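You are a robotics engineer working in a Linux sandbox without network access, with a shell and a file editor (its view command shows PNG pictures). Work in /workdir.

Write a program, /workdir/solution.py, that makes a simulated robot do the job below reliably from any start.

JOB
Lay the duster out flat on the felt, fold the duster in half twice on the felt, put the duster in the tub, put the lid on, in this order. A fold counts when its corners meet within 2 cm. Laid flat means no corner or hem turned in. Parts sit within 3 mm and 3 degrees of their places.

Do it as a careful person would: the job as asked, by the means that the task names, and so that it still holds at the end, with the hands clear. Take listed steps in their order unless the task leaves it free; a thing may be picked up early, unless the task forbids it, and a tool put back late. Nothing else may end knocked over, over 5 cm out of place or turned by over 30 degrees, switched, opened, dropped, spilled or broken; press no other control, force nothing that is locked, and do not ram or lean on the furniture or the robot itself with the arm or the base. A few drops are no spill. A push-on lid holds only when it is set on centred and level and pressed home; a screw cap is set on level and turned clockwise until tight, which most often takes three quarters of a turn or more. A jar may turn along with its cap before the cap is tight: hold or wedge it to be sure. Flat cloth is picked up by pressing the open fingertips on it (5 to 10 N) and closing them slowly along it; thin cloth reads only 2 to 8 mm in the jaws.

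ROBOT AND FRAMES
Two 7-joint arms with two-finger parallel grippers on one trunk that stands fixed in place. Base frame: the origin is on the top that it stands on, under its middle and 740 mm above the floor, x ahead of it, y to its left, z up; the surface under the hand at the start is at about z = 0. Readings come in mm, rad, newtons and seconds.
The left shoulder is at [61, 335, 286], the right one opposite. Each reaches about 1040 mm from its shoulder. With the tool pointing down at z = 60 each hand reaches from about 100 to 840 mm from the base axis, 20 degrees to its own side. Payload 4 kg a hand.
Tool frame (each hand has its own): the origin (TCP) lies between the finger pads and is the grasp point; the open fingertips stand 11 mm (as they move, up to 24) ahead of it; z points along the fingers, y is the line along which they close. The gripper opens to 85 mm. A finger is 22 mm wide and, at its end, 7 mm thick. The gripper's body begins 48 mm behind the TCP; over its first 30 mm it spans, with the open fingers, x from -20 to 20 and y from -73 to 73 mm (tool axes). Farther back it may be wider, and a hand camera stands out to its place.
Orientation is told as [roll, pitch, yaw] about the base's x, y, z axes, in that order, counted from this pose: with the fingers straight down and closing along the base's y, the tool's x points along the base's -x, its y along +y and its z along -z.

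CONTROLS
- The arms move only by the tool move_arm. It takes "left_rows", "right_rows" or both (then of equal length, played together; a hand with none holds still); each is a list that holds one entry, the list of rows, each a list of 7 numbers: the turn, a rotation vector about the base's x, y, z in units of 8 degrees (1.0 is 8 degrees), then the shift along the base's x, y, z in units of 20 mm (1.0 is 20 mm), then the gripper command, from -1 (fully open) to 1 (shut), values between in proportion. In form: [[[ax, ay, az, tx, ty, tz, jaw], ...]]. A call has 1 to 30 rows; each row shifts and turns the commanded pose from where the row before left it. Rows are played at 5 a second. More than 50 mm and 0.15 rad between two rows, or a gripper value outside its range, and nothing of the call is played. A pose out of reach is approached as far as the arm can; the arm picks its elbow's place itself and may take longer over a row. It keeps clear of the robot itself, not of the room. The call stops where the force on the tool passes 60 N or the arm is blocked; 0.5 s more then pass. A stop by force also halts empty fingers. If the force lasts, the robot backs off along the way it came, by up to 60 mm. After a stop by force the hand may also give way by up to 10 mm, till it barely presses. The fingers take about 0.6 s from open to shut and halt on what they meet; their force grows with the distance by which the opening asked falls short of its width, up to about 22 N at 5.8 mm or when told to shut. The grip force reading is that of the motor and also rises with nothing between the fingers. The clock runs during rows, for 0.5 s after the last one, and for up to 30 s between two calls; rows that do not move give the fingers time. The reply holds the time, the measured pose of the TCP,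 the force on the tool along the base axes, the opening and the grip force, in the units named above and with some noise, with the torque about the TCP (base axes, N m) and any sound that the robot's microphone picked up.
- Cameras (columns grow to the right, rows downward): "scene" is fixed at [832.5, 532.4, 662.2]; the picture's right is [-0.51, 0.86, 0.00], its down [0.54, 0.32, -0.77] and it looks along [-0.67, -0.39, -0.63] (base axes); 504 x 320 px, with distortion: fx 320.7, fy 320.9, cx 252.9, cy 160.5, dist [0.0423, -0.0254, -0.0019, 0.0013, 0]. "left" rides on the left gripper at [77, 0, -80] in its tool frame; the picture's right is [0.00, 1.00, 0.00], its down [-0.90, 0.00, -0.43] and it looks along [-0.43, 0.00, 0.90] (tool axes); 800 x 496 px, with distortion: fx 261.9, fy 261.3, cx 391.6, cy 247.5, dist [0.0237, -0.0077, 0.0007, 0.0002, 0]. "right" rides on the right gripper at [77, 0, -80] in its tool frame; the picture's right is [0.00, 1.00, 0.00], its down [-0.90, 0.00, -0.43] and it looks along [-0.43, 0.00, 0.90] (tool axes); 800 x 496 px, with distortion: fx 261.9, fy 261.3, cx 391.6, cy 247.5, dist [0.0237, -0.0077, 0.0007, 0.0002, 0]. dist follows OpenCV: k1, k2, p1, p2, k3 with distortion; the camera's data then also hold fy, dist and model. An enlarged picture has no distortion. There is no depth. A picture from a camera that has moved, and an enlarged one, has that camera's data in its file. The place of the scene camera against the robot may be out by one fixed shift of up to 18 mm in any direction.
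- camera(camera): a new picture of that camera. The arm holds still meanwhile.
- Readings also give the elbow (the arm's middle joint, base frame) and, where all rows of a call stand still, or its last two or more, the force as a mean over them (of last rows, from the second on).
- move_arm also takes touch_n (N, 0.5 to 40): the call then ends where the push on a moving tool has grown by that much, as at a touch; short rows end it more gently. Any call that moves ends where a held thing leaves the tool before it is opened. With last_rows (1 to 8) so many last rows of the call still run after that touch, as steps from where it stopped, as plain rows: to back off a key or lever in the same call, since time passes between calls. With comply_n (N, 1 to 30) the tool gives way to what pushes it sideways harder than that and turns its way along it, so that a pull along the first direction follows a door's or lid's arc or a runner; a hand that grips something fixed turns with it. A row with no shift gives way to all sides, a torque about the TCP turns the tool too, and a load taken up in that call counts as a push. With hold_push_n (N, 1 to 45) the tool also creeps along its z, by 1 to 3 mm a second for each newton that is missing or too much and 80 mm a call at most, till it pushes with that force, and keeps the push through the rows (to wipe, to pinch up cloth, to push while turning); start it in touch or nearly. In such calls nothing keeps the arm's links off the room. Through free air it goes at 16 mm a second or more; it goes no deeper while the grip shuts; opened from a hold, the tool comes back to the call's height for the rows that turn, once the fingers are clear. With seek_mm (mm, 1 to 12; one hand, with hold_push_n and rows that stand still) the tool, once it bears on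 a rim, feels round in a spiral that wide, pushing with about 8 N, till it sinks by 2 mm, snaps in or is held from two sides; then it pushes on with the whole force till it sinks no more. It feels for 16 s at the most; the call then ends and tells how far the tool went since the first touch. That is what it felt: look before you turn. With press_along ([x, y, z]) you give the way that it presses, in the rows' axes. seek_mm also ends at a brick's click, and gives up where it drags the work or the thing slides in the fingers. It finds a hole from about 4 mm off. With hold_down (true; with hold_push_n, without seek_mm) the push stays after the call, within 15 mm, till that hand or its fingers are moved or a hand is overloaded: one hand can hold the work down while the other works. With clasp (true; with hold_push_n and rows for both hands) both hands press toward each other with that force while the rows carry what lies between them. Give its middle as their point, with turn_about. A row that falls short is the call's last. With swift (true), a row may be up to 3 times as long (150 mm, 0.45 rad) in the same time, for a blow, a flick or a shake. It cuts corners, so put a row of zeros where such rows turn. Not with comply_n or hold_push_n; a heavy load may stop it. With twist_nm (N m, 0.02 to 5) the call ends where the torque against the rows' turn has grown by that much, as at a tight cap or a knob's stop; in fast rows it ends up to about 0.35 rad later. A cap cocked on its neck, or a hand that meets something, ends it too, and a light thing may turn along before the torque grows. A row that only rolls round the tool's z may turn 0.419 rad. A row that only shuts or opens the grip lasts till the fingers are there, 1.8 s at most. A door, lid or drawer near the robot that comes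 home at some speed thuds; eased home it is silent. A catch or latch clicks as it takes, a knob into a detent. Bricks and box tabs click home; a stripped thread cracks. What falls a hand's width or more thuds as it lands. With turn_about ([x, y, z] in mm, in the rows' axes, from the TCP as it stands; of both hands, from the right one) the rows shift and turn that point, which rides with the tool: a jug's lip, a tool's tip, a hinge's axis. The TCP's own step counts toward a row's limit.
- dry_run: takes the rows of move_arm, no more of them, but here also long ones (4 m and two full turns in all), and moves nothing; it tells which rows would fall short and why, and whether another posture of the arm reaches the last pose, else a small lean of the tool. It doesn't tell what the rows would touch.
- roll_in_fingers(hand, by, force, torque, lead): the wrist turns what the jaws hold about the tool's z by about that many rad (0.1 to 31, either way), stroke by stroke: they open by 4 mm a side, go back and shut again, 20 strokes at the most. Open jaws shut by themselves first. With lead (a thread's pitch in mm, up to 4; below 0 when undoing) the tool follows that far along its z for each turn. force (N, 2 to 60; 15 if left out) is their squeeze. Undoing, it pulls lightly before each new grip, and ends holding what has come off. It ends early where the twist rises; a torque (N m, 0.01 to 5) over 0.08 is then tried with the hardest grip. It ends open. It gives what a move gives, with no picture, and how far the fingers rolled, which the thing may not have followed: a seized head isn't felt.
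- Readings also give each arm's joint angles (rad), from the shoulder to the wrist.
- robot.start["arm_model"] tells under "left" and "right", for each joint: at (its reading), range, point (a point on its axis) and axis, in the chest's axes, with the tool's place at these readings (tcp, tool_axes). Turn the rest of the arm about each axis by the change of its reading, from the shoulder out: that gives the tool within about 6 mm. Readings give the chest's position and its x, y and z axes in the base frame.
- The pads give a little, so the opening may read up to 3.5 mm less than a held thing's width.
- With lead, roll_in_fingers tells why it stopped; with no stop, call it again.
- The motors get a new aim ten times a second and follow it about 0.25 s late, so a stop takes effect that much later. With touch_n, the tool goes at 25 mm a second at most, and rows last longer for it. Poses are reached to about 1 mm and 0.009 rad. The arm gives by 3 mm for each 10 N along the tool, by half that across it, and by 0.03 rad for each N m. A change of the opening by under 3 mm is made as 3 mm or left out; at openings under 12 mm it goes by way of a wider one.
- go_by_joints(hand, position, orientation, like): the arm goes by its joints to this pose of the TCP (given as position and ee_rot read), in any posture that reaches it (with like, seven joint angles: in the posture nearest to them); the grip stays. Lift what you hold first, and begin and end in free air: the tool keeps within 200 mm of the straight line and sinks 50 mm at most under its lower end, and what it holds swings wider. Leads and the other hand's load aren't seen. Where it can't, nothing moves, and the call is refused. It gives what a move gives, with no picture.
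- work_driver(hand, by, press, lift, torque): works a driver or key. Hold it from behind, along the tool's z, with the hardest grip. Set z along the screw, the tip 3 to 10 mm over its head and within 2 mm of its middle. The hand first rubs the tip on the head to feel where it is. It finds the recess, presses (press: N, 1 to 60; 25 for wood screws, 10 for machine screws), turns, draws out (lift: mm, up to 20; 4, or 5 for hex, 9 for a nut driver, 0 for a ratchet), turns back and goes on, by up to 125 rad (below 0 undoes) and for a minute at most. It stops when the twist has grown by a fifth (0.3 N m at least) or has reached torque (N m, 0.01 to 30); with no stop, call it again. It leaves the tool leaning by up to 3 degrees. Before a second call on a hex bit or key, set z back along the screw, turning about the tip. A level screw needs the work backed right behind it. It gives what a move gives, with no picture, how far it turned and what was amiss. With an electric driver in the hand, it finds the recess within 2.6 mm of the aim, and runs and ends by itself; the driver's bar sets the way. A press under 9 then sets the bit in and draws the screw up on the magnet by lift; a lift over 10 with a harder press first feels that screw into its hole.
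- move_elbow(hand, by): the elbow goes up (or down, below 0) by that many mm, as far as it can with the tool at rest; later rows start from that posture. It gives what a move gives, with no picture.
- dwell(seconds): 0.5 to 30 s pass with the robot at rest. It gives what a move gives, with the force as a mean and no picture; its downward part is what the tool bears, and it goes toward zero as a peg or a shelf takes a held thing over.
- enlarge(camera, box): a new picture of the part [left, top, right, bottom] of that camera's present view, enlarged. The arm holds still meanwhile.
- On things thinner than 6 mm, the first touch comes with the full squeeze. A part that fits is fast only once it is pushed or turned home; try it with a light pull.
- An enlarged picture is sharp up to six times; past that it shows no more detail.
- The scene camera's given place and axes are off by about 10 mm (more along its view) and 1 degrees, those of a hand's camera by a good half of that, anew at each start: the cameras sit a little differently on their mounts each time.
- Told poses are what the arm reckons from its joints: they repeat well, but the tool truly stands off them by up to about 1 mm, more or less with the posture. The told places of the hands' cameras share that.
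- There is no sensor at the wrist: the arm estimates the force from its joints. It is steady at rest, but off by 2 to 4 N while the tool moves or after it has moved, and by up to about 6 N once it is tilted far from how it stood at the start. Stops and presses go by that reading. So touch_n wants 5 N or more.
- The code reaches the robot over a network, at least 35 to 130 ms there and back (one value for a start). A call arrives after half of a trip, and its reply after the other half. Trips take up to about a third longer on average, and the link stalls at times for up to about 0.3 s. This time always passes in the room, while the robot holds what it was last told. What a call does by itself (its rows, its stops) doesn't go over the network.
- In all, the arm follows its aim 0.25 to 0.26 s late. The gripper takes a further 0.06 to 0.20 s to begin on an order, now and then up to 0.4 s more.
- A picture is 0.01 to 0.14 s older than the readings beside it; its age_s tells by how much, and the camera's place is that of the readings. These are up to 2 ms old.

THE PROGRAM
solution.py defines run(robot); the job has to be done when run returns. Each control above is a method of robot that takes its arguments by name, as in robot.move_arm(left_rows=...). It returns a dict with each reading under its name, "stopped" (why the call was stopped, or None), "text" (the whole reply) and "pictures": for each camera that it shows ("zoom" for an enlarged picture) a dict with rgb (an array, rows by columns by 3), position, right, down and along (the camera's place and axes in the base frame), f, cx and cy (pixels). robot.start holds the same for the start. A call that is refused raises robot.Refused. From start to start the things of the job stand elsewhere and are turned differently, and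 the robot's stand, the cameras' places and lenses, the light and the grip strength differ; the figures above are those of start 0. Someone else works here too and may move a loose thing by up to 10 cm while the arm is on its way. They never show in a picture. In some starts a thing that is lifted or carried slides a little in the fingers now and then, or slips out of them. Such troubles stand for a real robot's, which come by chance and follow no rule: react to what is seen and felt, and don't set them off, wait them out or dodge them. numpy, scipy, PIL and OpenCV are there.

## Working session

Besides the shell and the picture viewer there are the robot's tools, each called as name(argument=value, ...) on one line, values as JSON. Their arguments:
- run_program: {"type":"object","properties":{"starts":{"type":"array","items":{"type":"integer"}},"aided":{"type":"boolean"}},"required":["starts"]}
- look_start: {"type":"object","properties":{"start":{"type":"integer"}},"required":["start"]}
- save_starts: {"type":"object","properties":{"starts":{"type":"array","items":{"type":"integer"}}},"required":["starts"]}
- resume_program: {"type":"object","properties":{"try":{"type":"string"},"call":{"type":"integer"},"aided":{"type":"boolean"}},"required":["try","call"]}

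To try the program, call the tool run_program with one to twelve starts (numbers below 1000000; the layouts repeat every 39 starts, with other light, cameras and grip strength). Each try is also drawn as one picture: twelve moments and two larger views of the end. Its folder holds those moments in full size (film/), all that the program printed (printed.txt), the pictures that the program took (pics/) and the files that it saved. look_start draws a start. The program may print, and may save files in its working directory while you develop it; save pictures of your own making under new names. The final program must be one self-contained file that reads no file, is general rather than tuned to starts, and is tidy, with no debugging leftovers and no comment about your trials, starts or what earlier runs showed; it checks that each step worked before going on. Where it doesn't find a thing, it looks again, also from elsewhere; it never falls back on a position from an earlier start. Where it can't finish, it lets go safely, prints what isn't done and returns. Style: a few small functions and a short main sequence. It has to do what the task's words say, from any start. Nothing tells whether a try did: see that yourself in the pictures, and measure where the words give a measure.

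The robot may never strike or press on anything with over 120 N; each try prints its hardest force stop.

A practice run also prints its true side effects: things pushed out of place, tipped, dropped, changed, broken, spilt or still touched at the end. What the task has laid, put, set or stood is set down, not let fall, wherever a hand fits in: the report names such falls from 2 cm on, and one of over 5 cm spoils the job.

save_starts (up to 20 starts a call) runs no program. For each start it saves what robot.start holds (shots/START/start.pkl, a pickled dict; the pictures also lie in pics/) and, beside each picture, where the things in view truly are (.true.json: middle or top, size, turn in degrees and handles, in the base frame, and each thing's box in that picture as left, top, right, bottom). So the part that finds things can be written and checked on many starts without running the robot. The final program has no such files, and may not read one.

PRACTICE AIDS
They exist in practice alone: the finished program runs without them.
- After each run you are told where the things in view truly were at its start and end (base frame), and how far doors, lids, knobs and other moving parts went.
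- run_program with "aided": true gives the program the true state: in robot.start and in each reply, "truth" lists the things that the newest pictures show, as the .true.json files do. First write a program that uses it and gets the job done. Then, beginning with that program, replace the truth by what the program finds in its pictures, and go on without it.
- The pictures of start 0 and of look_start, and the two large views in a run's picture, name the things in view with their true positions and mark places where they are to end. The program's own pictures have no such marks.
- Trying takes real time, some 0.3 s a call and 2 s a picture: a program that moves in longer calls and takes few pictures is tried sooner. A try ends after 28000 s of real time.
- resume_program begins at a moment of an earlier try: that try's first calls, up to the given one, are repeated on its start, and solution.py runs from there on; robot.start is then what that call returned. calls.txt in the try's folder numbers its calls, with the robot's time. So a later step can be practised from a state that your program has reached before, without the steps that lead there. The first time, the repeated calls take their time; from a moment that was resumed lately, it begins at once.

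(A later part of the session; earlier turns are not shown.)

```bash
cd /workdir && cat src/c_motion.py src/d_bench.py
```

```text
# ---------------------------------------------------------------- arms

# Balls (x, y, height over the fingertips, radius) that cover a hand with its camera.
HAND_BALLS = np.array([(0, y * side, z, r) for y, z, r in ((20, 12, 10), (32, 50, 18), (44, 85, 20)) for side in (1, -1)]
                      + [(0, 0, z, 42) for z in (115, 165, 220, 275, 333)]
                      + [(-77, 0, 112, 24), (-60, 20, 195, 30), (-60, -20, 195, 30)], float)
MAST_BALLS = np.array([(-10, 0, 30, 46), (35, 0, 90, 26), (-20, 0, 90, 30), (-70, 0, 90, 26), (-110, 0, 90, 26)]
                      + [(-15 - 0.27 * z, 0, 100 + z, 20) for z in range(30, 700, 45)], float)
BASE_BALLS = np.array([(60, y, z, 48) for y in (330, -330) for z in range(30, 320, 55)], float)
JOINT_7_SENSE = {'left': -1, 'right': 1}
ANY_LEAN = [0j] + [size * np.exp(1j * way) for size in np.arange(0.15, 0.95, 0.15) for way in np.arange(12) * np.pi / 6]
SIDE_LEAN = 0.12 * np.array([0, 1, -1, 2, -2, 3, -3, 4, -4, 5, -5])
OUT = 14  # the cost from which a pose or a plan is not tried


def tilt(lean):
    return Rotation.from_rotvec([lean.imag, -lean.real, 0])


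def attitude(pose):
    return tilt(complex(pose.lean)) * Rotation.from_rotvec([0, 0, pose.yaw])


def backed_off(pose, distance):
    x, y, z = attitude(pose).apply([0, 0, distance])
    return pose._replace(at=pose.at + complex(x, y), z=pose.z + z)


def raised(poses, by):
    return {hand: pose._replace(z=pose.z + by) for hand, pose in poses.items()}


def between(a, b, share):
    return Pose(*(p + (q - p) * share for p, q in zip(a, b)))


def distance(a, b):
    return np.hypot(abs(b.at - a.at), b.z - a.z)


def bearing(hand, at):
    return np.angle(at - SHOULDER[hand])


def wound(hand, at, yaw):
    """The same yaw, wound so that it lies in the last joint's range."""
    return bearing(hand, at) - (bearing(hand, at) - yaw) % (2 * np.pi)


def arm_balls(hand, pose):
    """Balls that cover the hand and the arm with its elbow up, and how far the posture nears the arm's limits."""
    turn = attitude(pose).as_matrix()
    tip, shoulder = xyz(pose.at, pose.z), xyz(SHOULDER[hand], SHOULDER_Z)
    wrist = tip + turn[:, 2] * WRIST_TO_TIP
    out, span = complex(*(wrist - shoulder)[:2]), np.linalg.norm(wrist - shoulder)
    rise = np.arctan2(wrist[2] - SHOULDER_Z, abs(out)) + np.arccos(
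        np.clip((span ** 2 + UPPER_ARM ** 2 - FOREARM ** 2) / (2 * span * UPPER_ARM), -1, 1))
    elbow = shoulder + UPPER_ARM * xyz(unit(out) * np.cos(rise), np.sin(rise))
    bend = np.arccos((elbow - wrist) @ turn[:, 2] / np.linalg.norm(elbow - wrist))
    excess = [(span - 700) / 10, (300 - span) / 15, (bend - 1.85) / 0.06, (-UPPER_ARM * np.cos(rise) - 40) / 25,
              (abs(pose.yaw - np.angle(out) + np.pi) - 2.2) / 0.2, (abs(np.angle(out)) - 2.4) / 0.2]
    links = np.vstack([np.linspace(wrist, elbow, 6)[1:], np.linspace(elbow, shoulder, 7)[1:-1]])
    hand_part = np.c_[tip + HAND_BALLS[:, :3] @ turn.T, HAND_BALLS[:, 3]]
    return np.vstack([hand_part, np.c_[links, np.full(len(links), 46)]]), excess


def gap(a, b):
    return (np.linalg.norm(a[:, None, :3] - b[None, :, :3], axis=2) - a[:, None, 3] - b[None, :, 3]).min()


def crowding(poses):
    """The cost of the two arms being near each other or crossed."""
    if len(poses) < 2:
        return 0
    balls = [arm_balls(hand, pose)[0] for hand, pose in poses.items()]
    for arm in balls:
        arm[len(HAND_BALLS):, 3] += 20
    ways = {hand: pose.at - SHOULDER[hand] for hand, pose in poses.items()}
    crossed = all(along(SHOULDER[OTHER[hand]] - SHOULDER[hand], 1j * way) * along(poses[OTHER[hand]].at - SHOULDER[hand], 1j * way) < 0
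                  for hand, way in ways.items())
    return max(0, (25 - gap(*balls)) / 9) ** 2 + 8 * crossed


class Arms:
    """Moves the hands along paths: lists of {hand: Pose}."""

    def __init__(self, robot):
        self.robot, self.state = robot, robot.start
        self.jaws = {hand: OPEN for hand in HANDS}

    def pose(self, hand):
        turn = Rotation.from_euler('xyz', self.state[hand + '_ee_rot'])
        down = turn.apply([0, 0, -1])
        x, y, z = self.state[hand + '_position'] + TCP_TO_TIP * down
        lean = complex(*down[:2]) / np.sinc(np.arccos(np.clip(-down[2], -1, 1)) / np.pi)
        yaw = (tilt(lean).inv() * turn).as_rotvec()[2]
        near = bearing(hand, complex(x, y)) - np.pi + JOINT_7_SENSE[hand] * self.state[hand + '_joint angles'][6]
        return Pose(complex(x, y), z, near + np.angle(np.exp(1j * (yaw - near))), lean)

    def poses(self, hands=HANDS):
        return {hand: self.pose(hand) for hand in hands}

    def holds(self, hand):
        return self.jaws[hand] < 8 and self.state[hand + '_opening'] > 0.7

    def rows(self, path, step, turn):
        now, rows = self.poses({hand for stop in path for hand in stop}), {}
        for stop in path:
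            goals = {**now, **stop}
            count = max(max(distance(a, b) / step, (abs(b.yaw - a.yaw) + abs(b.lean - a.lean)) / turn)
                        for a, b in zip(now.values(), goals.values()))
            for hand in now:
                poses = [between(now[hand], goals[hand], share) for share in np.linspace(0, 1, int(count) + 2)]
                places = np.array([xyz(*backed_off(pose, TCP_TO_TIP)[:2]) for pose in poses])
                turns = [(attitude(b) * attitude(a).inv()).as_rotvec(degrees=True) for a, b in zip(poses, poses[1:])]
                rows.setdefault(hand, []).extend(
                    np.r_[t / 8, shift / 20, 1 - 2 * self.jaws[hand] / OPEN].tolist() for t, shift in zip(turns, np.diff(places, axis=0)))
            now = goals
        return rows

    def can_follow(self, path):
        for coarse in (1, 2, 4, 8):
            rows = self.rows(path, 120 * coarse, 0.5 * coarse)
            if max(map(len, rows.values())) <= 30:
                break
        try:
            reply = self.robot.dry_run(**{hand + '_rows': [some] for hand, some in rows.items()})
        except self.robot.Refused:
            return False
        return not any('fall short' in key for key in reply)

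    def play(self, rows, **options):
        """Plays the rows; tells why they were stopped, if they were."""
        for first in range(0, max(map(len, rows.values())), 30):
            self.state = self.robot.move_arm(**{hand + '_rows': [some[first:first + 30]] for hand, some in rows.items()}, **options)
            if self.state['stopped']:
                return self.state['stopped']

    def follow(self, path, step=40):
        """Follows the path to its end; cloth that only settles in the fingers does not end it."""
        holders = [hand for hand in HANDS if self.holds(hand)]
        stopped = self.play(self.rows(path, step, 0.14))
        if not all(map(self.holds, holders)):
            raise Hitch('the duster slipped out of the fingers')
        if stopped and holders and 'left the tool' in stopped:
            hand = holders[0]
            now, stops = self.pose(hand), [stop[hand] for stop in path if hand in stop]
            detours = [distance(a, now) + distance(now, b) - distance(a, b) for a, b in zip(stops, stops[1:])] + [10]
            return self.follow(path[(np.argmin(detours) + 1) % len(detours):], step)
        for hand, goal in path[-1].items():
            pose = self.pose(hand)
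            if stopped or abs(pose.at - goal.at) > 8 or abs(pose.z - goal.z) > 15 or abs(pose.yaw - goal.yaw) > 0.1:
                raise Hitch(f'the {hand} hand did not get there: {stopped}')

    def feel(self, path, step, force):
        """Follows the path until a hand feels this force; tells whether it did."""
        return bool(self.play(self.rows(path, step, 0.14), touch_n=force))

    def set_jaws(self, hands, opening):
        self.jaws.update({hand: opening for hand in hands})
        self.play({hand: [[0] * 6 + [1 - 2 * opening / OPEN]] * 2 for hand in hands})

    def rub(self, shifts, opening, force, settle):
        """Presses the fingertips down and slowly sets the jaws, while each hand shifts as given."""
        change = max(abs(self.jaws[hand] - opening) for hand in shifts)
        rows, count = {}, int(change // 4.5) + 1 if change else 8
        for hand, shift in shifts.items():
            widths = np.r_[[self.jaws[hand]] * settle, np.linspace(self.jaws[hand], opening, count + 1)[1:], [opening] * 2]
            steps = np.r_[[0] * settle, [shift / count] * count, 0, 0] + 0.12 * (-1) ** np.arange(len(widths))
            rows[hand] = [[0, 0, 0, s.real / 20, s.imag / 20, 0, 1 - 2 * w / OPEN] for s, w in zip(steps + 0j, widths)]
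            self.jaws[hand] = opening
        self.play(rows, hold_push_n=force)

    def right_elbows(self, hands):
        for hand in hands:
            wrist = backed_off(self.pose(hand), WRIST_TO_TIP).at
            elbow = complex(*self.state[hand + '_elbow'][:2])
            if abs(along(elbow - SHOULDER[hand], 1j * unit(wrist - SHOULDER[hand]))) > 90:
                try:
                    self.state = self.robot.move_elbow(hand=hand, by=150)
                except self.robot.Refused:
                    pass


def air_way(hand, start, goal, height, swing):
    """Up to the height, across (in a swing round the shoulder, or straight) and down."""
    a, b = (pose._replace(z=max(pose.z, height)) for pose in (start, goal))
    way = [between(a, b, share) for share in np.linspace(0, 1, 4)]
    if swing:
        arc = np.exp(np.linspace(np.log(a.at - SHOULDER[hand]), np.log(b.at - SHOULDER[hand]), 4))
        way = [pose._replace(at=SHOULDER[hand] + at) for pose, at in zip(way, arc)]
    return way + [goal]



def air_paths(now, goals):
    """Paths through the air, the plainest first: the hands together, then one after the other."""
    for orders in ([None], list(permutations(goals)) * (len(goals) > 1)):
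        for height, order, swings in product((130, 300), orders, product((False, True), repeat=len(goals))):
            legs = {hand: air_way(hand, now[hand], goals[hand], height, swing) for hand, swing in zip(goals, swings)}
            yield [{hand: pose} for hand in order for pose in legs[hand]] if order else [dict(zip(legs, stop)) for stop in zip(*legs.values())]

# ---------------------------------------------------------------- the workplace

class Bench:
    """What is known of the table and the things on it, and the hands that work there."""

    def __init__(self, robot):
        self.robot, self.arms = robot, Arms(robot)
        self.random = np.random.default_rng(0)
        self.mounts, self.creeps, self.last_held = {}, {}, []
        self.felt = self.tub = self.lid = self.wall = self.duster = self.middle = None

    def strain(self, hand, pose):
        """The cost of a pose, from the arm's limits and from nearness to things; 0 is easy."""
        balls, excess = arm_balls(hand, pose)
        at, z, radius = balls[:, 0] + 1j * balls[:, 1], balls[:, 2], balls[:, 3]
        gaps = [gap(balls, MAST_BALLS) - 10, gap(balls[:len(HAND_BALLS)], BASE_BALLS) - 10, (z - radius)[4:].min(),
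                FELT_TO_WALL - 50 - (along(at - self.felt.at, self.wall) + radius).max()]
        for thing, top in ((self.tub, TUB.top), (self.lid, LID.top)):
            if thing and outside(thing, pose.at) > -55:
                gaps.append((np.hypot(np.maximum(outside(thing, at), 0), np.maximum(z - top, 0)) - radius).min() - 14)
        return sum(max(0, e) ** 2 for e in excess + [(12 - g) / 5 for g in gaps])

    def stance(self, hand, pose, leans=ANY_LEAN, back=0):
        """(cost, pose) for the easiest of these leans, added to the pose's own and then backed off along the tool."""
        best = np.inf, pose
        for lean in leans:
            if abs(lean) ** 2 * 6 >= best[0]:
                break
            leant = backed_off(pose._replace(lean=pose.lean + lean), back)
            best = min(best, (abs(lean) ** 2 * 6 + self.strain(hand, leant), leant), key=cost_of)
        return best

    def trouble(self, path):
        """The worst strain and crowding on the way along the path."""
        now, worst = self.arms.poses(), 0
        for stop in path:
            goal = {**now, **stop}
            for share in (0.34, 0.67, 1) if goal != now else ():
                poses = {hand: between(now[hand], goal[hand], share) for hand in HANDS}
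                worst = max(worst, crowding(poses) + sum(self.strain(hand, poses[hand]) for hand in stop))
            now = goal
        return worst

    def travel(self, goals):
        """Takes the hands through the air to these poses, by a way that is clear of the room and the robot."""
        now, found = self.arms.poses(), []
        if max(self.strain(hand, goal) for hand, goal in goals.items()) > 2 * OUT:
            raise Hitch('there is no room for the arm')
        bound = max(crowding({**now, **ends}) + sum(self.strain(hand, ends[hand]) for hand in goals) for ends in (now, goals))
        for path in air_paths(now, goals):
            cost = self.trouble(path) - bound
            if cost > 1:
                found.append((cost, path))
            elif self.arms.can_follow(path):
                break
        else:
            path = next((path for cost, path in sorted(found, key=cost_of)[:5] if cost < OUT and self.arms.can_follow(path)), None)
            if not path:
                raise Hitch('no clear way for the ' + ' and '.join(goals) + ' arm')
        self.arms.follow(path)
        self.arms.right_elbows(goals)

    def resting(self, hand, busy):
        """A pose for this hand that is out of the way of the other one's poses."""
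        now, taken = self.arms.pose(hand), np.vstack([arm_balls(OTHER[hand], pose)[0] for pose in busy])

        def cost(pose):
            strain = max(self.strain(hand, stop) for stop in air_way(hand, now, pose, 130, True)[1:])
            apart = gap(arm_balls(hand, pose)[0], taken)
            return strain + abs(pose.at - now.at) / 300 - min(abs(pose.at - busy[0].at), 450) / 60 - min(apart, 150) / 15
        places = SHOULDER[hand] + 380 * np.exp(1j * np.radians(np.arange(-105, 106, 15)))
        return min([Pose(at, 230, bearing(hand, at) - np.pi, 0j) for at in places] + [now] * int(now.z > 150), key=cost)

    def go(self, goals, then=()):
        """Takes hands to their goals, and an idle hand out of the way of these and of the path that follows."""
        for idle in set(HANDS) - set(goals):
            rest = self.resting(idle, [stop[OTHER[idle]] for stop in (goals, *then)])
            if rest != self.arms.pose(idle):
                goals = {**goals, idle: rest}
        try:
            self.travel(goals)
        except Hitch:
            for hand in HANDS:
                self.travel({hand: self.resting(hand, [self.arms.pose(OTHER[hand])] + [goals.get(OTHER[hand])] * (OTHER[hand] in goals))})
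            self.travel(goals)

    def outlooks(self, at, back, hands=HANDS, axis=None):
        """(cost, hand, pose) for looking down on a place, the best first."""
        found = []
        for hand, way in product(hands, (axis or self.felt.axis) * QUARTERS):
            yaw = wound(hand, at, np.angle(way))
            cost, pose = self.stance(hand, Pose(at + way * (300 - back) / 3.5, 0, yaw, 0j), back=back)
            x, y, _ = attitude(pose).apply([-77, 0, 104])
            cost += (abs(pose.at + complex(x, y) - at) / 80) ** 2 + abs(yaw - self.arms.pose(hand).yaw) / 4
            found.append((cost + abs(at - SHOULDER[hand]) / 500 + (hand not in self.mounts), hand, pose))
        return sorted(found, key=cost_of)

    def picture(self, camera, close=False):
        if close:
            picture = self.robot.enlarge(camera=camera, box=[140, 0, 660, 322])['pictures']['zoom']
        else:
            picture = self.robot.camera(camera=camera)['pictures'][camera]
        return View(picture, self.mounts.get(camera, np.zeros(6)))

    def view_from(self, outlooks, close=True):
        """A picture from the first of these outlooks that a hand gets to."""
        for _, hand, pose in outlooks[:4]:
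            self.arms.jaws[hand] = OPEN
            try:
                self.go({hand: pose})
            except Hitch:
                continue
            return self.picture(hand, close)
        raise Hitch('no hand gets to look there')

    def all_views(self):
        return [self.picture(camera) for camera in ('scene',) + HANDS]

    def calibrate(self, hand):
        """Finds the felt exactly, and how the hand's camera sits on its mount, from views of the felt's edges."""
        views, outlooks = [], self.outlooks(self.felt.at, 380, [hand])
        ordered = sorted(outlooks[:3], key=lambda outlook: outlook[2].yaw)
        if abs(ordered[0][2].yaw - self.arms.pose(hand).yaw) > abs(ordered[-1][2].yaw - self.arms.pose(hand).yaw):
            ordered.reverse()
        for outlook in ordered:
            try:
                views.append(self.view_from([outlook], close=False))
            except Hitch:
                continue
        felt = len(views) > 1 and search(views, FELT, self.felt.at, 120)
        felt = felt and refine(views, FELT, felt, calibrate=True)
        if not felt:
            raise Hitch('the felt is not seen from above')
        self.felt, self.mounts[hand] = felt, views[0].mount
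        return views

    def look_down(self, at, back, axis=None):
        """A close view of the place from above, by a calibrated camera."""
        hand = self.outlooks(at, back, axis=axis)[0][1]
        if hand not in self.mounts:
            self.calibrate(hand)
        return self.view_from(self.outlooks(at, back, [hand], axis))

    def measure(self, kind, guess):
        """The tub's or the lid's exact place, looked for near the guess and then all over the table."""
        for _ in range(4):
            if guess:
                view = self.look_down(guess.at, 235 + kind.top, guess.axis)
                seen = search([view], kind, guess.at, 130)
                exact = seen and abs(seen.at - guess.at) < 30 and refine([view], kind, seen)
                if exact and abs(exact.side - kind.side) < 9:
                    return exact
            guess = guess and seen or search(self.all_views(), kind, self.felt.at, 550)
        raise Hitch(f'the {kind.name} is not to be seen')

    def outline(self):
        """The duster's outline from above; it is looked for where it was last and then all over the table."""
        for _ in range(5):
            ring = duster_ring([self.look_down(self.duster, 300)], self.duster, 330, 1.2, self.felt, self.tub)
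            if ring is not None and abs(ring.mean() - self.duster) < 70:
                self.duster = ring.mean()
                return ring
            if ring is None:
                ring = duster_ring(self.all_views(), self.felt.at, 650, 4, self.felt, self.tub)
            self.duster = self.felt.at + 300 * self.random.normal(size=2) @ [1, 1j] if ring is None else ring.mean()
        raise Hitch('the duster is not to be seen')


def cost_of(entry):
    return entry[0]


def survey(bench):
    """Finds the felt, the wall, the tub, the lid and the duster."""
    views = bench.all_views()
    felt = bench.felt = search(views, FELT, 300, 700)
    if not felt:
        raise Hitch('the felt is not to be seen')
    tub, lid = search(views, TUB, felt.at, 450), search(views, LID, felt.at, 550)
    # The felt lies at the table's front edge, so nothing stands beyond that side; the wall is opposite.
    standing = np.array([MAST, *SHOULDER.values()] + [thing.at for thing in (tub, lid) if thing]) - felt.at
    bench.wall = -min(felt.axis * QUARTERS, key=lambda way: along(standing, way).max())
    views += bench.calibrate(bench.outlooks((tub or felt).at, 285)[0][1])
    bench.tub = bench.measure(TUB, tub)
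    bench.lid = bench.measure(LID, search(views, LID, felt.at, 550))
    ring = duster_ring(views, felt.at, 650, 4, bench.felt, bench.tub)
    bench.duster = felt.at if ring is None else ring.mean()
```

```bash
cd /workdir && cat src/e_cloth.py
```

```text
# ---------------------------------------------------------------- pinching and laying cloth

def middle_of(poses):
    return np.mean([pose.at for pose in poses.values()])


def stances(bench, poses):
    """(cost, poses) with the leans that the arms need; near the table a hand's two fingers stay level."""
    cost, leant = 0, {}
    for hand, pose in poses.items():
        way, inward = np.exp(1j * pose.yaw), middle_of(poses) - pose.at
        splay = way * along(inward, way) / (abs(inward) + 1) * max(0, 100 - abs(inward)) / 800
        strain, leant[hand] = bench.stance(hand, pose._replace(lean=splay), ANY_LEAN if pose.z > 40 else SIDE_LEAN * way)
        cost += strain
    return cost + crowding(leant), leant


def touching(poses):
    """The poses shifted so that the lower edges of leaning fingertips touch where their middles were."""
    return {hand: pose._replace(at=pose.at + 9 * pose.lean / max(abs(pose.lean), 0.2)) for hand, pose in poses.items()}


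def pinch_stances(bench, grips):
    """(cost, poses) for every way to share the grips out among the hands, the best first."""
    found = []
    for hands, sides in product(permutations(HANDS, len(grips)), product((1j, -1j), repeat=len(grips))):
        cost, poses = stances(bench, {hand: Pose(grip.at, 0, wound(hand, grip.at, np.angle(grip.inward * side)), 0j)
                                      for hand, grip, side in zip(hands, grips, sides)})
        found.append((cost, touching(poses)))
    return sorted(found, key=cost_of)


def clutter(bench, points, overhang=-20):
    """The cost of cloth lying at these points, off the felt or against other things."""
    gaps = [overhang - outside(bench.felt, points), outside(bench.tub, points) - 20, outside(bench.lid, points) - 12]
    gaps += [abs(points - post) - 66 for post in (MAST, *SHOULDER.values())]
    return sum((max(0, -gap.min()) / 11) ** 2 for gap in gaps)


def rectangle(length, width):
    ring = np.exp(2j * np.pi * np.arange(48) / 48)
    ring /= np.maximum(abs(ring.real), abs(ring.imag))
    return (ring.real * length + 1j * ring.imag * width) / 2


def lay_plans(bench, held, ahead, lay, limit=OUT):
    """(cost, way, path) for hanging the cloth over a spot's far end (4 stops) and drawing it down; the best first."""
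    middle, height, plans = middle_of(held), max(pose.z for pose in held.values()), []
    high = lay.length + 45
    for spot_cost, centre, way in lay.spots:
        end, turn = centre + way * lay.behind, np.angle(way / ahead)
        across = end - way * lay.run - middle
        stops = [(middle + across * share, turn * share, max(z * high, min(height, high)))
                 for share, z in ((0, 0.45), (0.3, 0.9), (0.65, 1), (1, 1))]
        stops += [(end + way * s, turn, z) for s, z in ((-lay.run, high - 35), (80 - lay.run, high - 70), (35 + high / 2 - lay.run, high / 2 - 20),
                                                        (high - lay.run - 15, 30), (10, 14), (0, 2))]
        base, worst, path = spot_cost + abs(turn) / 3 + abs(across) / 800, 0, []
        for at, angle, z in reversed(stops):
            if base + worst >= limit:
                break
            cost, poses = stances(bench, {hand: Pose(at + (pose.at - middle) * np.exp(1j * angle), z, pose.yaw + angle, 0j)
                                          for hand, pose in held.items()})
            worst, path = max(worst, cost), [poses] + path
        if base + worst < limit:
            plans.append((base + worst, way, path))
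            limit = min(limit, base + worst + 2)
    return sorted(plans, key=cost_of)


def best_move(bench, moves):
    """Of (cost, move)s the one that costs least with the arms' strain, its pinching poses and the path after them."""
    limit, best = 3 * OUT, None
    for doubt, move in sorted(moves, key=cost_of):
        for cost, poses in pinch_stances(bench, move.grips) if doubt < limit else ():
            if cost < OUT:
                for lay_cost, _, path in lay_plans(bench, poses, move.ahead, move.lay, min(OUT, 2 * (limit - doubt) - cost))[:1]:
                    limit, best = doubt + (cost + lay_cost) / 2, (move, poses, path)
    if not best:
        raise Hitch('the duster lies out of reach')
    return best


def hover(bench, poses, widths, then, ring=None):
    """Takes the open fingers over their places; with a ring, sees that the duster still lies so."""
    bench.arms.jaws.update(zip(poses, widths))
    bench.go({hand: backed_off(pose, 70) for hand, pose in poses.items()}, then)
    if ring is not None and not all(still_there(bench.picture(hand), ring, pose.at, 10) for hand, pose in poses.items()):
        raise Hitch('the duster has been moved')


def pinch(bench, poses, force, creeps=(0, 0)):
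    """Presses the hovering fingers on the cloth and shuts them, each hand creeping as given meanwhile."""
    arms, width = bench.arms, max(bench.arms.jaws[hand] for hand in poses)
    arms.follow([{hand: backed_off(pose, 22) for hand, pose in poses.items()}], 20)
    arms.feel([{hand: backed_off(pose, 1) for hand, pose in poses.items()}], 5, 8)
    arms.rub(dict(zip(poses, creeps)), 0, force, 6)
    bench.creeps = {hand: creep / np.exp(1j * poses[hand].yaw) for hand, creep in zip(poses, creeps)}
    if not all(map(arms.holds, poses)):
        wipe_off(bench, width + 6)
        raise Hitch('the pinch took nothing')


def hang(bench, hands, ahead, lay):
    """Carries the cloth to where it hangs ready to be laid; returns the way that it will be drawn and that path."""
    for _, way, path in lay_plans(bench, bench.arms.poses(hands), ahead, lay, 2 * OUT)[:6]:
        if bench.arms.can_follow(path):
            bench.arms.follow(path[:4])
            bench.duster = middle_of(path[-1]) - way * lay.behind
            return way, path[4:]
    raise Hitch('there is no way to lay the duster from this hold')


def wipe_off(bench, width):
    """Lets go of a pinch on the table: the fingers press and wipe back the way they crept as they open."""
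    arms = bench.arms
    held = arms.poses(bench.creeps)
    bench.last_held = [pose.at for pose in held.values()]
    arms.rub({hand: -1.47 * bench.creeps[hand] * np.exp(1j * pose.yaw) for hand, pose in held.items()}, width, 5, 3)
    arms.follow([raised(arms.poses(held), 70)], 25)


def set_down(bench):
    """After a hitch: lowers what is still held, on the felt if it can, lets go of it and lifts the hands."""
    arms = bench.arms
    held = arms.poses([hand for hand in HANDS if arms.holds(hand)])
    if held and max(pose.z for pose in held.values()) > 40:
        over_felt = {hand: pose._replace(at=pose.at + bench.middle - middle_of(held), z=60) for hand, pose in held.items()}
        try:
            bench.go(stances(bench, over_felt)[1])
        except Hitch:
            pass
        arms.feel([{hand: arms.pose(hand)._replace(z=10) for hand in held}], 20, 10)
        bench.duster = middle_of(arms.poses(held))
    for hand in HANDS:
        arms.set_jaws([hand], max(arms.jaws[hand], 45))
        if arms.pose(hand).z < 90:
            arms.play(arms.rows([{hand: arms.pose(hand)._replace(z=100)}], 25, 0.14))


def felt_spots(bench, length, width, onward):
    """The best (cost, middle, way)s for cloth of this size on the felt; onward(middle, way) costs the next step."""
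    spots, shape = [], rectangle(length, width)
    room = (FELT.side - width) / 2 - 12
    for way in bench.felt.axis * np.exp(2j * np.pi * np.arange(24) / 24):
        fits = sorted([(clutter(bench, middle + way * shape) + abs(middle - bench.middle) / 400, middle)
                       for middle in grid(bench.felt.at, room, room / 4, bench.felt.axis).ravel()], key=cost_of)
        spots += [(cost, middle, way) for cost, middle in fits if cost < fits[0][0] + 1]
    spots = sorted(spots, key=cost_of)
    spots = [spot for spot in spots if spot[0] < spots[0][0] + 4]
    spots = sorted([(cost + onward(middle, way), middle, way) for cost, middle, way in spots[::len(spots) // 150 + 1]], key=cost_of)
    kept = []
    for cost, middle, way in spots:
        if not any(abs(way - other) < 0.3 and abs(middle - near) < 45 for _, near, other in kept):
            kept.append((cost - spots[0][0], middle, way))
    return kept[:16]


# ---------------------------------------------------------------- spreading the duster

CORNER_WIDTH, ROUNDS = 38, 30


def corner_grip(corner):
    return Grip(corner.at + corner.inward * np.clip(29 - corner.blunt, 18, 27), corner.inward)


def spreading_lays(bench):
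    """How the duster can be laid on the felt: from one corner, and from a hem so that two hands reach another hem."""
    def regrip(middle, way):
        for extra, hem in ((0, -way), (1, 1j * way), (1, -1j * way)):
            outward = hem * unit(1 + np.array([1j, -1j]))
            yield extra + pinch_stances(bench, [Grip(middle + 178 * out, -out) for out in outward])[0][0] / 2

    def onward(middle, way):
        costs = regrip(middle, way)
        tail = next(costs)
        return tail if tail < 1.5 else min(tail, *costs)
    bench.middle = bench.felt.at
    hem = Lay(262, 307, 112, felt_spots(bench, DUSTER_SIDE, DUSTER_SIDE, onward))
    bench.middle = hem.spots[0][1]
    kite = np.r_[np.linspace(-230, 200, 12), 100j, -100j]
    drapes = [(clutter(bench, bench.middle + way * kite, 15) / 2, bench.middle, way)
              for way in bench.felt.axis * np.exp(2j * np.pi * np.arange(12) / 12)]
    return Lay(380, 425, 168, sorted(drapes, key=cost_of)), hem


def falseness(corner):
    """How little this looks like one of the duster's own corners, lying open."""
    return min(abs(corner.angle - np.pi / 2) / 0.25 + max(0, corner.blunt - 3) / 3, 5)


def spreading_moves(ring, drape, hem, last_held):
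    """(doubt, move)s: both ends of a straight side for two hands; a corner or any point of the outline for one."""
    corners, moves = corners_of(ring), []
    for a, b, stray in sides_of(ring, corners):
        length = abs(b.at - a.at)
        if 190 < length < 315:
            lesser, greater = sorted(map(falseness, (a, b)))
            doubt = lesser + greater / 2 + max(0, 290 - length) / 40 + stray / 12
            doubt += 2 * sum(abs(corner.at - at) < 75 for corner in (a, b) for at in last_held) * (len(last_held) - 1)
            moves.append((doubt, Move([corner_grip(a), corner_grip(b)], -1j * unit(b.at - a.at), hem)))
    for corner in corners:
        doubt = 7 + max(0, corner.angle - 1.7) / 0.3 + max(0, corner.blunt) / 8 - abs(corner.at - ring.mean()) / 150
        moves.append((doubt, Move([corner_grip(corner)], -corner.inward, drape)))
    for point, inward in zip(ring[::25], 1j * unit(np.roll(ring, -8) - np.roll(ring, 8))[::25]):
        moves.append((12, Move([Grip(point + 24 * inward, inward)], -inward, drape)))
    return moves


def stretch(bench, sure):
    """Draws the hands apart until the cloth between them is taut: by a little where it is sure to be a whole hem."""
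    arms = bench.arms

    def apart(by):
        held = arms.poses()
        return [{hand: pose._replace(at=pose.at + by / 2 * unit(pose.at - middle_of(held))) for hand, pose in held.items()}]

    def span():
        return abs(arms.pose('left').at - arms.pose('right').at)
    arms.follow(apart(np.clip(234 - span(), 5, 12) if sure else 4), 3)
    if not sure and arms.feel(apart(max(300 - span(), 10)), 2, 3.5):
        arms.follow(apart(-5))


def spread(bench, ring, moves):
    """One round of lifting the duster and laying it down again."""
    nearly_flat = area(ring) > 0.89 * DUSTER_SIDE ** 2
    move, poses, path = best_move(bench, moves)
    hands = list(poses)
    hover(bench, poses, [CORNER_WIDTH] * 2, path, ring if nearly_flat else None)
    pinch(bench, poses, 6, [grip.inward * (CORNER_WIDTH / 2 - 2) for grip in move.grips])
    way, path = hang(bench, hands, move.ahead, move.lay)
    if len(hands) == 2:
        stretch(bench, nearly_flat and abs(move.grips[0].at - move.grips[1].at) > 238)
        _, path = hang(bench, hands, way, move.lay)
    bench.arms.follow(path, 25)
    wipe_off(bench, CORNER_WIDTH + 6)


def smooth(bench, ring):
    """Presses on both ends of each hem that two hands reach, and pulls it straight."""
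    arms, quad = bench.arms, quad_of(ring)
    spots = quad + 26 * unit(ring.mean() - quad)
    for ends in zip(spots, np.roll(spots, -1)):
        way = unit(ends[1] - ends[0])
        cost, poses = min((stances(bench, {hand: Pose(at, 0, wound(hand, at, np.angle(way * turn)), 0j) for hand, at, turn in zip(hands, ends, turns)})
                           for hands, turns in product(permutations(HANDS), product(QUARTERS, repeat=2))), key=cost_of)
        if cost < OUT / 2:
            hover(bench, poses, (0, 0), (), ring)
            arms.follow([{hand: backed_off(pose, 16) for hand, pose in poses.items()}], 20)
            arms.feel([poses], 5, 6)
            arms.rub(dict(zip(poses, (-12 * way, 12 * way))), 0, 6, 4)
            arms.follow([raised(arms.poses(), 60)], 25)


def lies_flat(bench, ring):
    """Whether the duster lies open on the felt, with four pointed corners and straight hems."""
    quad = quad_of(ring)
    tips = [tip_toward(ring, unit(corner - ring.mean())) for corner in quad]
    return (area(ring) > 0.925 * DUSTER_SIDE ** 2 and outside(bench.felt, ring).max() < 0
            and all(reach > 194 and narrow < 28 and 26 < wide < 52 for reach, narrow, wide in tips)
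            and all(stray < 13 for _, _, stray in sides_of(ring, corners_of(ring))))


def flatten(bench):
    """Lays the duster out until it lies flat; returns its outline."""
    drape, hem = spreading_lays(bench)
    best = stale = 0
    for _ in range(ROUNDS):
        try:
            ring = bench.outline()
            if lies_flat(bench, ring):
                smooth(bench, ring)
                ring = bench.outline()
                if lies_flat(bench, ring):
                    return ring
            best, stale = (area(ring), 0) if area(ring) > best + 1000 else (best, stale + 1)
            moves = spreading_moves(ring, drape, hem, bench.last_held)
            if stale > 5:
                moves, best = [entry for entry in moves if entry[1].lay is drape], 0
            spread(bench, ring, [(doubt + bench.random.normal(0, 0.4), move) for doubt, move in moves])
        except Hitch:
            set_down(bench)
    raise Hitch('the duster does not come to lie flat')
```

```bash
cd /workdir && cat src/f_finish.py src/z_dev.py
```

```text
# ---------------------------------------------------------------- folding

HALF = DUSTER_SIDE / 2
FOLD_LAY = ((-215, 160), (-205, 125), (-140, 100), (-75, 65), (-25, 28), (0, 11))  # (ahead of the end, height)s
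CREASE_WIDTH, RIDGE_WIDTH = 46, 56
RIDGE = dict(hover=5, up=40, half=14, level=16)


def carried(held, to, turn, z):
    """The hands' poses after they are taken together to that middle and height, and turned about it."""
    spin, level = np.exp(1j * turn), np.mean([pose.z for pose in held.values()])
    return {hand: Pose(to + (pose.at - middle_of(held)) * spin, z + pose.z - level, pose.yaw + turn, pose.lean * spin)
            for hand, pose in held.items()}


def steady_stances(bench, stops, limit):
    """(cost, first poses) with one sideways lean for each hand that serves at all the stops."""
    cost, leans = 0, {}
    for hand in stops[0]:
        best = limit, 0
        for lean in SIDE_LEAN:
            worst = 40 * lean ** 2
            for pose in (stop[hand] for stop in stops):
                if worst < best[0]:
                    worst = max(worst, 40 * lean ** 2 + bench.strain(hand, pose._replace(lean=pose.lean + lean * np.exp(1j * pose.yaw))))
            best = min(best, (worst, lean), key=cost_of)
        cost, leans[hand] = cost + best[0], best[1]
        if cost >= limit:
            return np.inf, None
    leant = [{hand: pose._replace(lean=pose.lean + leans[hand] * np.exp(1j * pose.yaw)) for hand, pose in stop.items()} for stop in stops]
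    cost += max(map(crowding, leant))
    return (cost, leant[0]) if cost < limit else (np.inf, None)


def holds_of(grips):
    """Every way to share two grips out among the hands; near each other, they lean apart."""
    apart = grips[1].at - grips[0].at
    splays = np.array([1, -1]) * unit(apart) * max(0, 170 - abs(apart)) / 600
    for hands, sides in product(permutations(HANDS), product((1j, -1j), repeat=2)):
        yield {hand: Pose(grip.at, 0, wound(hand, grip.at, np.angle(grip.inward * side)), splay)
               for hand, grip, side, splay in zip(hands, grips, sides, splays)}


def fold_path(held, ahead, middle, way):
    """Lifts a crease, and draws it down that way so that the halves lie on each other with their middle there."""
    end, turn = middle + way * 62, np.angle(way / ahead)
    start, (run, top) = middle_of(held), FOLD_LAY[0]
    rise = [carried(held, start + (end + way * run - start) * share, turn * share, z) for share, z in ((0, 100), (0, top), (0.5, top))]
    return rise + [carried(held, end + way * s, turn, z) for s, z in FOLD_LAY]


def fold_cost(bench, held, ahead, middle, way, limit):
    """(cost, pinching poses) for a fold by this hold."""
    path = fold_path(held, ahead, middle, way)
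    cost, poses = steady_stances(bench, [held, path[-1], path[3]], limit)
    return cost + abs(np.angle(way / ahead)) / 2 + abs(middle - 45 * way - middle_of(held)) / 400, poses


def best_fold(bench, creases, spots):
    """The pinching poses, the side that they face, and the spot for the easiest fold along one of these creases."""
    best, limit = None, 2 * OUT
    holds = [(held, grips[0].inward * side) for grips in creases for held in holds_of(grips) for side in (1, -1)
             if steady_stances(bench, [held], OUT)[0] < OUT]
    for (spot_cost, middle, way), (held, ahead) in product(spots, holds):
        if spot_cost < limit and along(way, ahead) > -0.1:
            cost, poses = fold_cost(bench, held, ahead, middle, way, min(OUT, limit - spot_cost))
            if spot_cost + cost < limit:
                best, limit = (touching(poses), ahead, middle, way), spot_cost + cost
    if not best:
        raise Hitch('the hands do not reach to fold the duster')
    return best


def fold_spots(bench, width, onward):
    """(cost, middle, way)s on the felt for a folded duster of this width; onward(middle, way) costs the next step."""
    spots, shape, trail = [], rectangle(HALF + 20, width + 10), np.linspace(-0.5j, 0.5j, 7) * width - 140
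    for way in bench.felt.axis * np.exp(2j * np.pi * np.arange(12) / 12):
        for middle in grid(bench.felt.at, 105, 52.5, bench.felt.axis).ravel():
            cost = clutter(bench, middle + way * shape, -10) + clutter(bench, middle + way * trail, 30) / 8
            if cost < 3:
                spots.append((cost + onward(middle, way), middle, way))
    return sorted(spots, key=cost_of)


def second_fold_cost(bench, middle, way):
    best = OUT
    for held in holds_of([Grip(middle + side * 60 * way, 1j * way) for side in (1, -1)]):
        for ahead, shift in product((1j * way, -1j * way), (0, -60)):
            best = min(best, fold_cost(bench, held, ahead, middle + shift * ahead, ahead, best)[0])
    return best


def facing(ring, way):
    """The outline's corners, beginning with the side that faces that way."""
    quad = quad_of(ring)
    return np.roll(quad, -np.argmax(along(quad + np.roll(quad, -1), way)))


def lay_crease(bench, held, ahead, middle, way):
    path, bench.duster = fold_path(held, ahead, middle, way), middle
    bench.arms.follow(path[:4], 25)
    bench.arms.follow(path[4:], 20)
    bench.arms.set_jaws(HANDS, 18)
    bench.arms.follow([raised(bench.arms.poses(), 70)], 25)


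def as_reached(bench, poses):
    return {hand: pose._replace(at=bench.arms.pose(hand).at) for hand, pose in poses.items()}


def fold_once(bench, ring):
    """Lifts the flat duster by the middles of two hems and lays it down double; returns the way to its crease."""
    quad = quad_of(ring)
    middles, creases = (quad + np.roll(quad, -1)) / 2, []
    for a, b in (middles[::2], middles[1::2]):
        across = unit(b - a)
        creases.append([Grip(a + 18 * across, 1j * across), Grip(b - 18 * across, 1j * across)])
    poses, *lay = best_fold(bench, creases, fold_spots(bench, DUSTER_SIDE, lambda *spot: second_fold_cost(bench, *spot)))
    hover(bench, poses, [CREASE_WIDTH] * 2, fold_path(poses, *lay), ring)
    pinch(bench, poses, 7)
    lay_crease(bench, as_reached(bench, poses), *lay)
    return lay[-1]


def take_ridge(bench, poses):
    """Pinches the folded edge and lifts it, which raises both layers as a ridge between the other hand's fingers."""
    arms, (at_hems, at_fold) = bench.arms, poses
    held = {at_hems: backed_off(poses[at_hems], RIDGE['hover'])}
    arms.follow([held], 20)
    pinch(bench, {at_fold: poses[at_fold]}, 7)
    lifter, inward = as_reached(bench, poses)[at_fold], unit(poses[at_hems].at - poses[at_fold].at)
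    arms.follow([{at_fold: lifter._replace(at=lifter.at + 4 * inward, z=RIDGE['up'])}], 15)
    arms.set_jaws([at_hems], RIDGE['half'])
    held[at_fold] = lifter._replace(z=RIDGE['level'])
    arms.follow([held], 15)
    arms.set_jaws([at_hems], 0)
    if not arms.holds(at_hems):
        raise Hitch('the ridge was missed')
    held[at_fold] = held[at_fold]._replace(at=lifter.at - 2 * inward)
    return held


def fold_again(bench, ring, to_crease):
    """Lifts the doubled duster across its middle and lays it down fourfold; returns the way to the new crease."""
    quad = facing(ring, -to_crease)
    across, hems = 1j * unit(quad[1] - quad[0]), quad[:2].mean()
    fold = hems + across * along(quad[2:].mean() - hems, across)
    crease = [Grip(hems + 18 * across, 1j * across), Grip(fold - 8 * across, 1j * across)]
    spots = fold_spots(bench, HALF, lambda middle, way: stowing_plan(bench, Grip(middle + 52 * way, -way), ROUGH_LEANS)[0])
    poses, *lay = best_fold(bench, [crease], spots)
    hover(bench, poses, (RIDGE_WIDTH, CREASE_WIDTH), fold_path(poses, *lay), ring)
    lay_crease(bench, take_ridge(bench, poses), *lay)
    return lay[-1]


def is_folded(bench, ring, to_crease, width):
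    """Whether the duster lies on the felt as a neat oblong; a layer that is askew or short makes another stand out."""
    quad = facing(ring, to_crease)
    local = (ring - quad[:2].mean()) / (1j * unit(quad[1] - quad[0]))
    return (HALF - 12 < local.real.max() < HALF + 12 and width - 14 < np.ptp(local.imag) < width + 16
            and area(ring) > 0.9 * HALF * width and outside(bench.felt, ring).max() < 5)


# ---------------------------------------------------------------- the tub and the lid

TUB_LAY = ((-130, 155), (-115, 125), (-60, 100), (-15, 72), (15, 52), (30, 30), (32, 16))  # (ahead of its middle, height)s
TUB_LEANS = [complex(pitch, roll) for roll in (0, 0.15, -0.15, 0.3, -0.3) for pitch in (0.2, 0.4, 0)]
ROUGH_LEANS = [0.3, 0.2 + 0.25j, 0.2 - 0.25j]
BITE, BITE_WIDTH = 52, 60
KNOB_WIDTH, SEAT = 28, 43


def tub_path(held, ahead, tub, way, lean):
    """Lifts the folded duster by its crease and draws it over the tub's rim and down inside, that way."""
    (hand, pose), top = *held.items(), TUB_LAY[0][1]
    lay = [Pose(tub.at + way * s, z, pose.yaw + np.angle(way / ahead), way * lean) for s, z in TUB_LAY]
    rise = [between(pose, lay[0], share)._replace(z=z) for share, z in ((0, top / 2), (0.15, top), (0.6, top))]
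    return [{hand: stop} for stop in rise + lay]


def stowing_plan(bench, grip, leans):
    """(cost, pinching pose, way, lean) for the easiest way to take the duster to the tub by this grip."""
    best = 2 * OUT, None, 0, 0
    for hand, side in product(HANDS, (1j, -1j)):
        yaw = wound(hand, grip.at, np.angle(grip.inward * side))
        pinch_cost, pose = bench.stance(hand, Pose(grip.at, 0, yaw, 0j), SIDE_LEAN * np.exp(1j * yaw))
        for way, lean in product(bench.tub.axis * QUARTERS, leans):
            cost = pinch_cost + 30 * abs(pose.lean) ** 2 + 25 * lean.imag ** 2 + 3 * (lean.real - 0.25) ** 2
            cost += abs(np.angle(-way / grip.inward)) / 2 + abs(bench.tub.at - 130 * way - grip.at) / 300
            if cost < best[0]:
                path = tub_path({hand: pose}, -grip.inward, bench.tub, way, lean)
                cost += max(bench.strain(hand, path[k][hand]) for k in (2, 3, -1))
                best = min(best, (cost, {hand: pose}, way, lean), key=cost_of)
    return best


def stow(bench, ring, to_crease):
    """Sweeps all layers at the crease into the fingers, and lays the duster in the tub."""
    arms, quad = bench.arms, facing(ring, to_crease)
    ahead = -1j * unit(quad[1] - quad[0])
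    _, poses, way, lean = stowing_plan(bench, Grip(quad[:2].mean() - ahead * (BITE - BITE_WIDTH / 2), -ahead), TUB_LEANS)
    if not poses:
        raise Hitch('no hand reaches both the duster and the tub')
    (hand, pose), = touching(poses).items()
    tipped = {hand: pose._replace(lean=pose.lean - 0.05 * ahead)}  # the outer finger is to stay on the felt
    hover(bench, tipped, [BITE_WIDTH], tub_path(poses, ahead, bench.tub, way, lean), ring)
    pinch(bench, tipped, 10, [-ahead * (BITE_WIDTH / 2 - 2)])
    path = tub_path(as_reached(bench, {hand: pose}), ahead, bench.tub, way, lean)
    arms.follow(path[:4], 25)
    arms.follow(path[4:], 18)
    arms.set_jaws([hand], 30)
    arms.follow([raised(arms.poses([hand]), 90)], 20)


def lid_plan(bench):
    """The hand, its pose at the lid's knob and its pose with the lid on the tub."""
    found = []
    for hand, heading, lean, quarter in product(HANDS, np.arange(12) * np.pi / 6, SIDE_LEAN, QUARTERS):
        turn = np.angle(bench.tub.axis * quarter / bench.lid.axis)
        if abs(turn) < 2:
            take = Pose(bench.lid.at, 24 + 11 * abs(lean), wound(hand, bench.lid.at, heading), lean * np.exp(1j * heading))
            put = Pose(bench.tub.at, take.z + SEAT, take.yaw + turn, take.lean * np.exp(1j * turn))
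            take, put = backed_off(take, -12), backed_off(put, -12)
            strain = max(bench.strain(hand, pose._replace(z=80)) for pose in (take, between(take, put, 0.5), put))
            found.append((strain + 12 * lean ** 2 + abs(turn) / 2, hand, take, put))
    return min(found, key=cost_of)[1:]


def put_lid_on(bench):
    arms = bench.arms
    bench.tub = bench.measure(FULL_TUB, bench.tub)
    bench.lid = bench.measure(LID, bench.lid)
    hand, take, put = lid_plan(bench)
    arms.jaws[hand] = 55
    bench.go({hand: backed_off(take, 70)}, [{hand: put}])
    arms.follow([{hand: take}], 20)
    arms.set_jaws([hand], 34)
    arms.set_jaws([hand], 0)
    arms.follow([{hand: take._replace(z=take.z + 60)}, {hand: put._replace(z=take.z + 60)}], 20)
    arms.feel([{hand: put._replace(z=put.z - 4)}], 3, 12)
    log('lid z', arms.pose(hand).z - take.z, arms.state[hand + '_contact_force'], arms.state[hand + '_opening'], out=True)
    arms.set_jaws([hand], 55)
    arms.follow([{hand: backed_off(arms.pose(hand), 80)}], 25)


def fold_and_stow(bench):
    creases = []
    for _ in range(12):
        try:
            ring = bench.outline()
            if len(creases) == 2 and is_folded(bench, ring, creases[1], HALF):
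                bench.tub = bench.measure(TUB, bench.tub)
                return stow(bench, ring, creases[1])
            if creases and is_folded(bench, ring, creases[0], DUSTER_SIDE):
                creases = [creases[0], fold_again(bench, ring, creases[0])]
            else:
                creases = []
                creases = [fold_once(bench, flatten(bench))]
        except Hitch:
            set_down(bench)
    raise Hitch('the duster is not folded')


# ---- dev tail
import time, pickle, sys, traceback
T0=time.time(); REC=[]
def log(*a,out=False):
    t=f"[{time.time()-T0:.0f}] "+' '.join(str(x).replace("np.float64","").replace("np.complex128","") for x in a)
    open('log.txt','a').write(t+'\n')
    if out: print(t)
def fmt(p): return f'({p.at.real:.0f},{p.at.imag:.0f},{p.z:.0f} y{np.degrees(p.yaw):.0f} l{np.degrees(abs(p.lean)):.0f})'
def fmts(P): return ' '.join(h[0]+fmt(p) for h,p in P.items())
class Spy:
    def __init__(s,r): s.r=r; s.start=r.start; s.Refused=r.Refused; s.truth={}; s.n=0; s.t=0
    def __getattr__(s,name):
        f=getattr(s.r,name)
        def g(**k):
            s.n+=1
            try: r=f(**k)
            except s.Refused as e: log(s.n,'REFUSED',name,e); raise
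            if r.get("t",s.t)-s.t>12: log(s.n,"LONG",name,round(r["t"]-s.t,1),r["text"][:300].replace("\n"," | "),{a:np.round(v,3).tolist() for a,v in k.items()})
            s.t=r.get("t",s.t)
            if name in('camera','enlarge'): s.truth.update({t['name']:t for t in r.get('truth',[])})
            if name=='dry_run':
                for key in r:
                    if 'fall short' in key: log(s.n,'dry',key[:5],r[key].split("(",1)[-1][:60])
            elif r.get('stopped'): log(s.n,'touch' if 'as much as' in r['stopped'] else 'STOP',r['stopped'][11:30 if 'as much as' in r['stopped'] else 100])
            if name=='move_elbow': log(s.n,'elbow',k['hand'],r[k['hand']+'_elbow'])
            return r
        return g
def sq(q): return None if not q else f'({q.at.real:.1f},{q.at.imag:.1f} {np.degrees(np.angle(q.axis)):.1f} {q.side:.1f})'
def save(): pickle.dump(REC,open('rec.pkl','wb'))
_bm=best_move
def best_move(bench,moves):
    t=time.time(); r=_bm(bench,moves); d=[c for c,m in moves if m is r[0]][0]
    log(f'  move doubt {d:.1f}',fmts(r[1]),'->',fmts(r[2][-1]),f'{time.time()-t:.1f}s'); REC[-1]['grips']=[g.at for g in r[0].grips]; save(); return r
_st=stretch
def stretch(bench,sure):
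    a=bench.arms; s0=abs(a.pose('left').at-a.pose('right').at); _st(bench,sure); r=abs(a.pose("left").at-a.pose("right").at); log(f"  stretch {int(sure)} {s0:.0f}->{r:.0f}",a.state['left_opening'],a.state['right_opening']); return r
_pi=pinch
def pinch(bench,*a,**k):
    r=_pi(bench,*a,**k); A=bench.arms; log('  pinched n',bench.robot.n,[(h[0],A.state[h+'_opening'],round(A.pose(h).z,1),A.state[h+'_contact_force'][2]) for h in HANDS if A.jaws[h]==0]); return r
_ld=Bench.look_down
def look_down(s,*a,**k): s.lastview=_ld(s,*a,**k); return s.lastview
Bench.look_down=look_down
_ol=Bench.outline
def outline(b):
    ring=_ol(b); spy=b.robot
    d=spy.truth.get('duster',{}); cs=corners_of(ring); v=b.lastview
    P=grid(ring.mean(),260,1.0,b.felt.axis)[::-1]
    REC.append(dict(ring=ring,truth=d,img=v.read(v.rgb,P,2).astype(np.uint8),P0=P[0,0],ax=b.felt.axis,n=spy.n)); save()
    pickle.dump({k:v for k,v in vars(b).items() if k in('wall','mounts','duster','last_held','middle')} | {k:tuple(getattr(b,k)) for k in ('felt','tub','lid')},open(f'bench{spy.n}.pkl','wb'))
    log(f'#{len(REC)} n{spy.n} t{spy.t:.0f} area {area(ring)/297**2:.3f} open',d.get('lies_open'),[(round(np.degrees(c.angle)),round(c.blunt)) for c in cs] if len(cs)<6 else len(cs))
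    return ring
Bench.outline=outline
def run(robot):
    spy=Spy(robot); b=Bench(spy)
    try: test(spy,b)
    except Exception as e:
        log('EXC',repr(e),[(f.name,f.lineno) for f in traceback.extract_tb(e.__traceback__)][1:],out=True)
    log('end t',spy.t,'calls',spy.n,[round(area(r['ring'])/297**2,2) for r in REC],out=True)

def wrap(name,show):
    f=globals()[name]
    def g(*a,**k):
        t=time.time(); r=f(*a,**k); log(' ',name,show(r,*a),f'{time.time()-t:.0f}s'); return r
    globals()[name]=g
wrap('best_fold',lambda r,*a:fmts(r[0])+' -> '+fmts(fold_path(*r)[-1]))
wrap('lid_plan',lambda r,*a:r[0]+fmt(r[1])+fmt(r[2]))
wrap('fold_spots',lambda r,*a:f'{len(r)} best {r[0][0]:.1f}' if r else 'none')
def corners4(b):
    d=b.robot.truth.get('duster')
    if d: C=np.array(d['own_corners']); return [round(np.linalg.norm(C[i]-C[j])) for i,j in ((0,1),(1,2),(2,3),(3,0),(0,2),(1,3))]
_if=is_folded
def is_folded(b,ring,way,width):
    r=_if(b,ring,way,width); quad=facing(ring,way); local=(ring-quad[:2].mean())/(1j*unit(quad[1]-quad[0]))
    REC[-1].setdefault('checks',[]).append((way,width,r)); save()
    log(f'  folded? {width:.0f} {int(r)} n{b.robot.n} len {local.real.max():.0f} wid {np.ptp(local.imag):.0f} way {np.degrees(np.angle(way)):.0f}',corners4(b),out=abs(area(ring)/HALF/width-1)<0.4); return r
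_tr=take_ridge
def take_ridge(b,P):
    r=_tr(b,P); b.robot.camera(camera='scene'); log('  ridge',[b.arms.state[h+'_opening'] for h in P],corners4(b)); return r
_sd=set_down
def set_down(b): log('HITCH',b.robot.n,sys.exc_info()[1],out=True); _sd(b)
```

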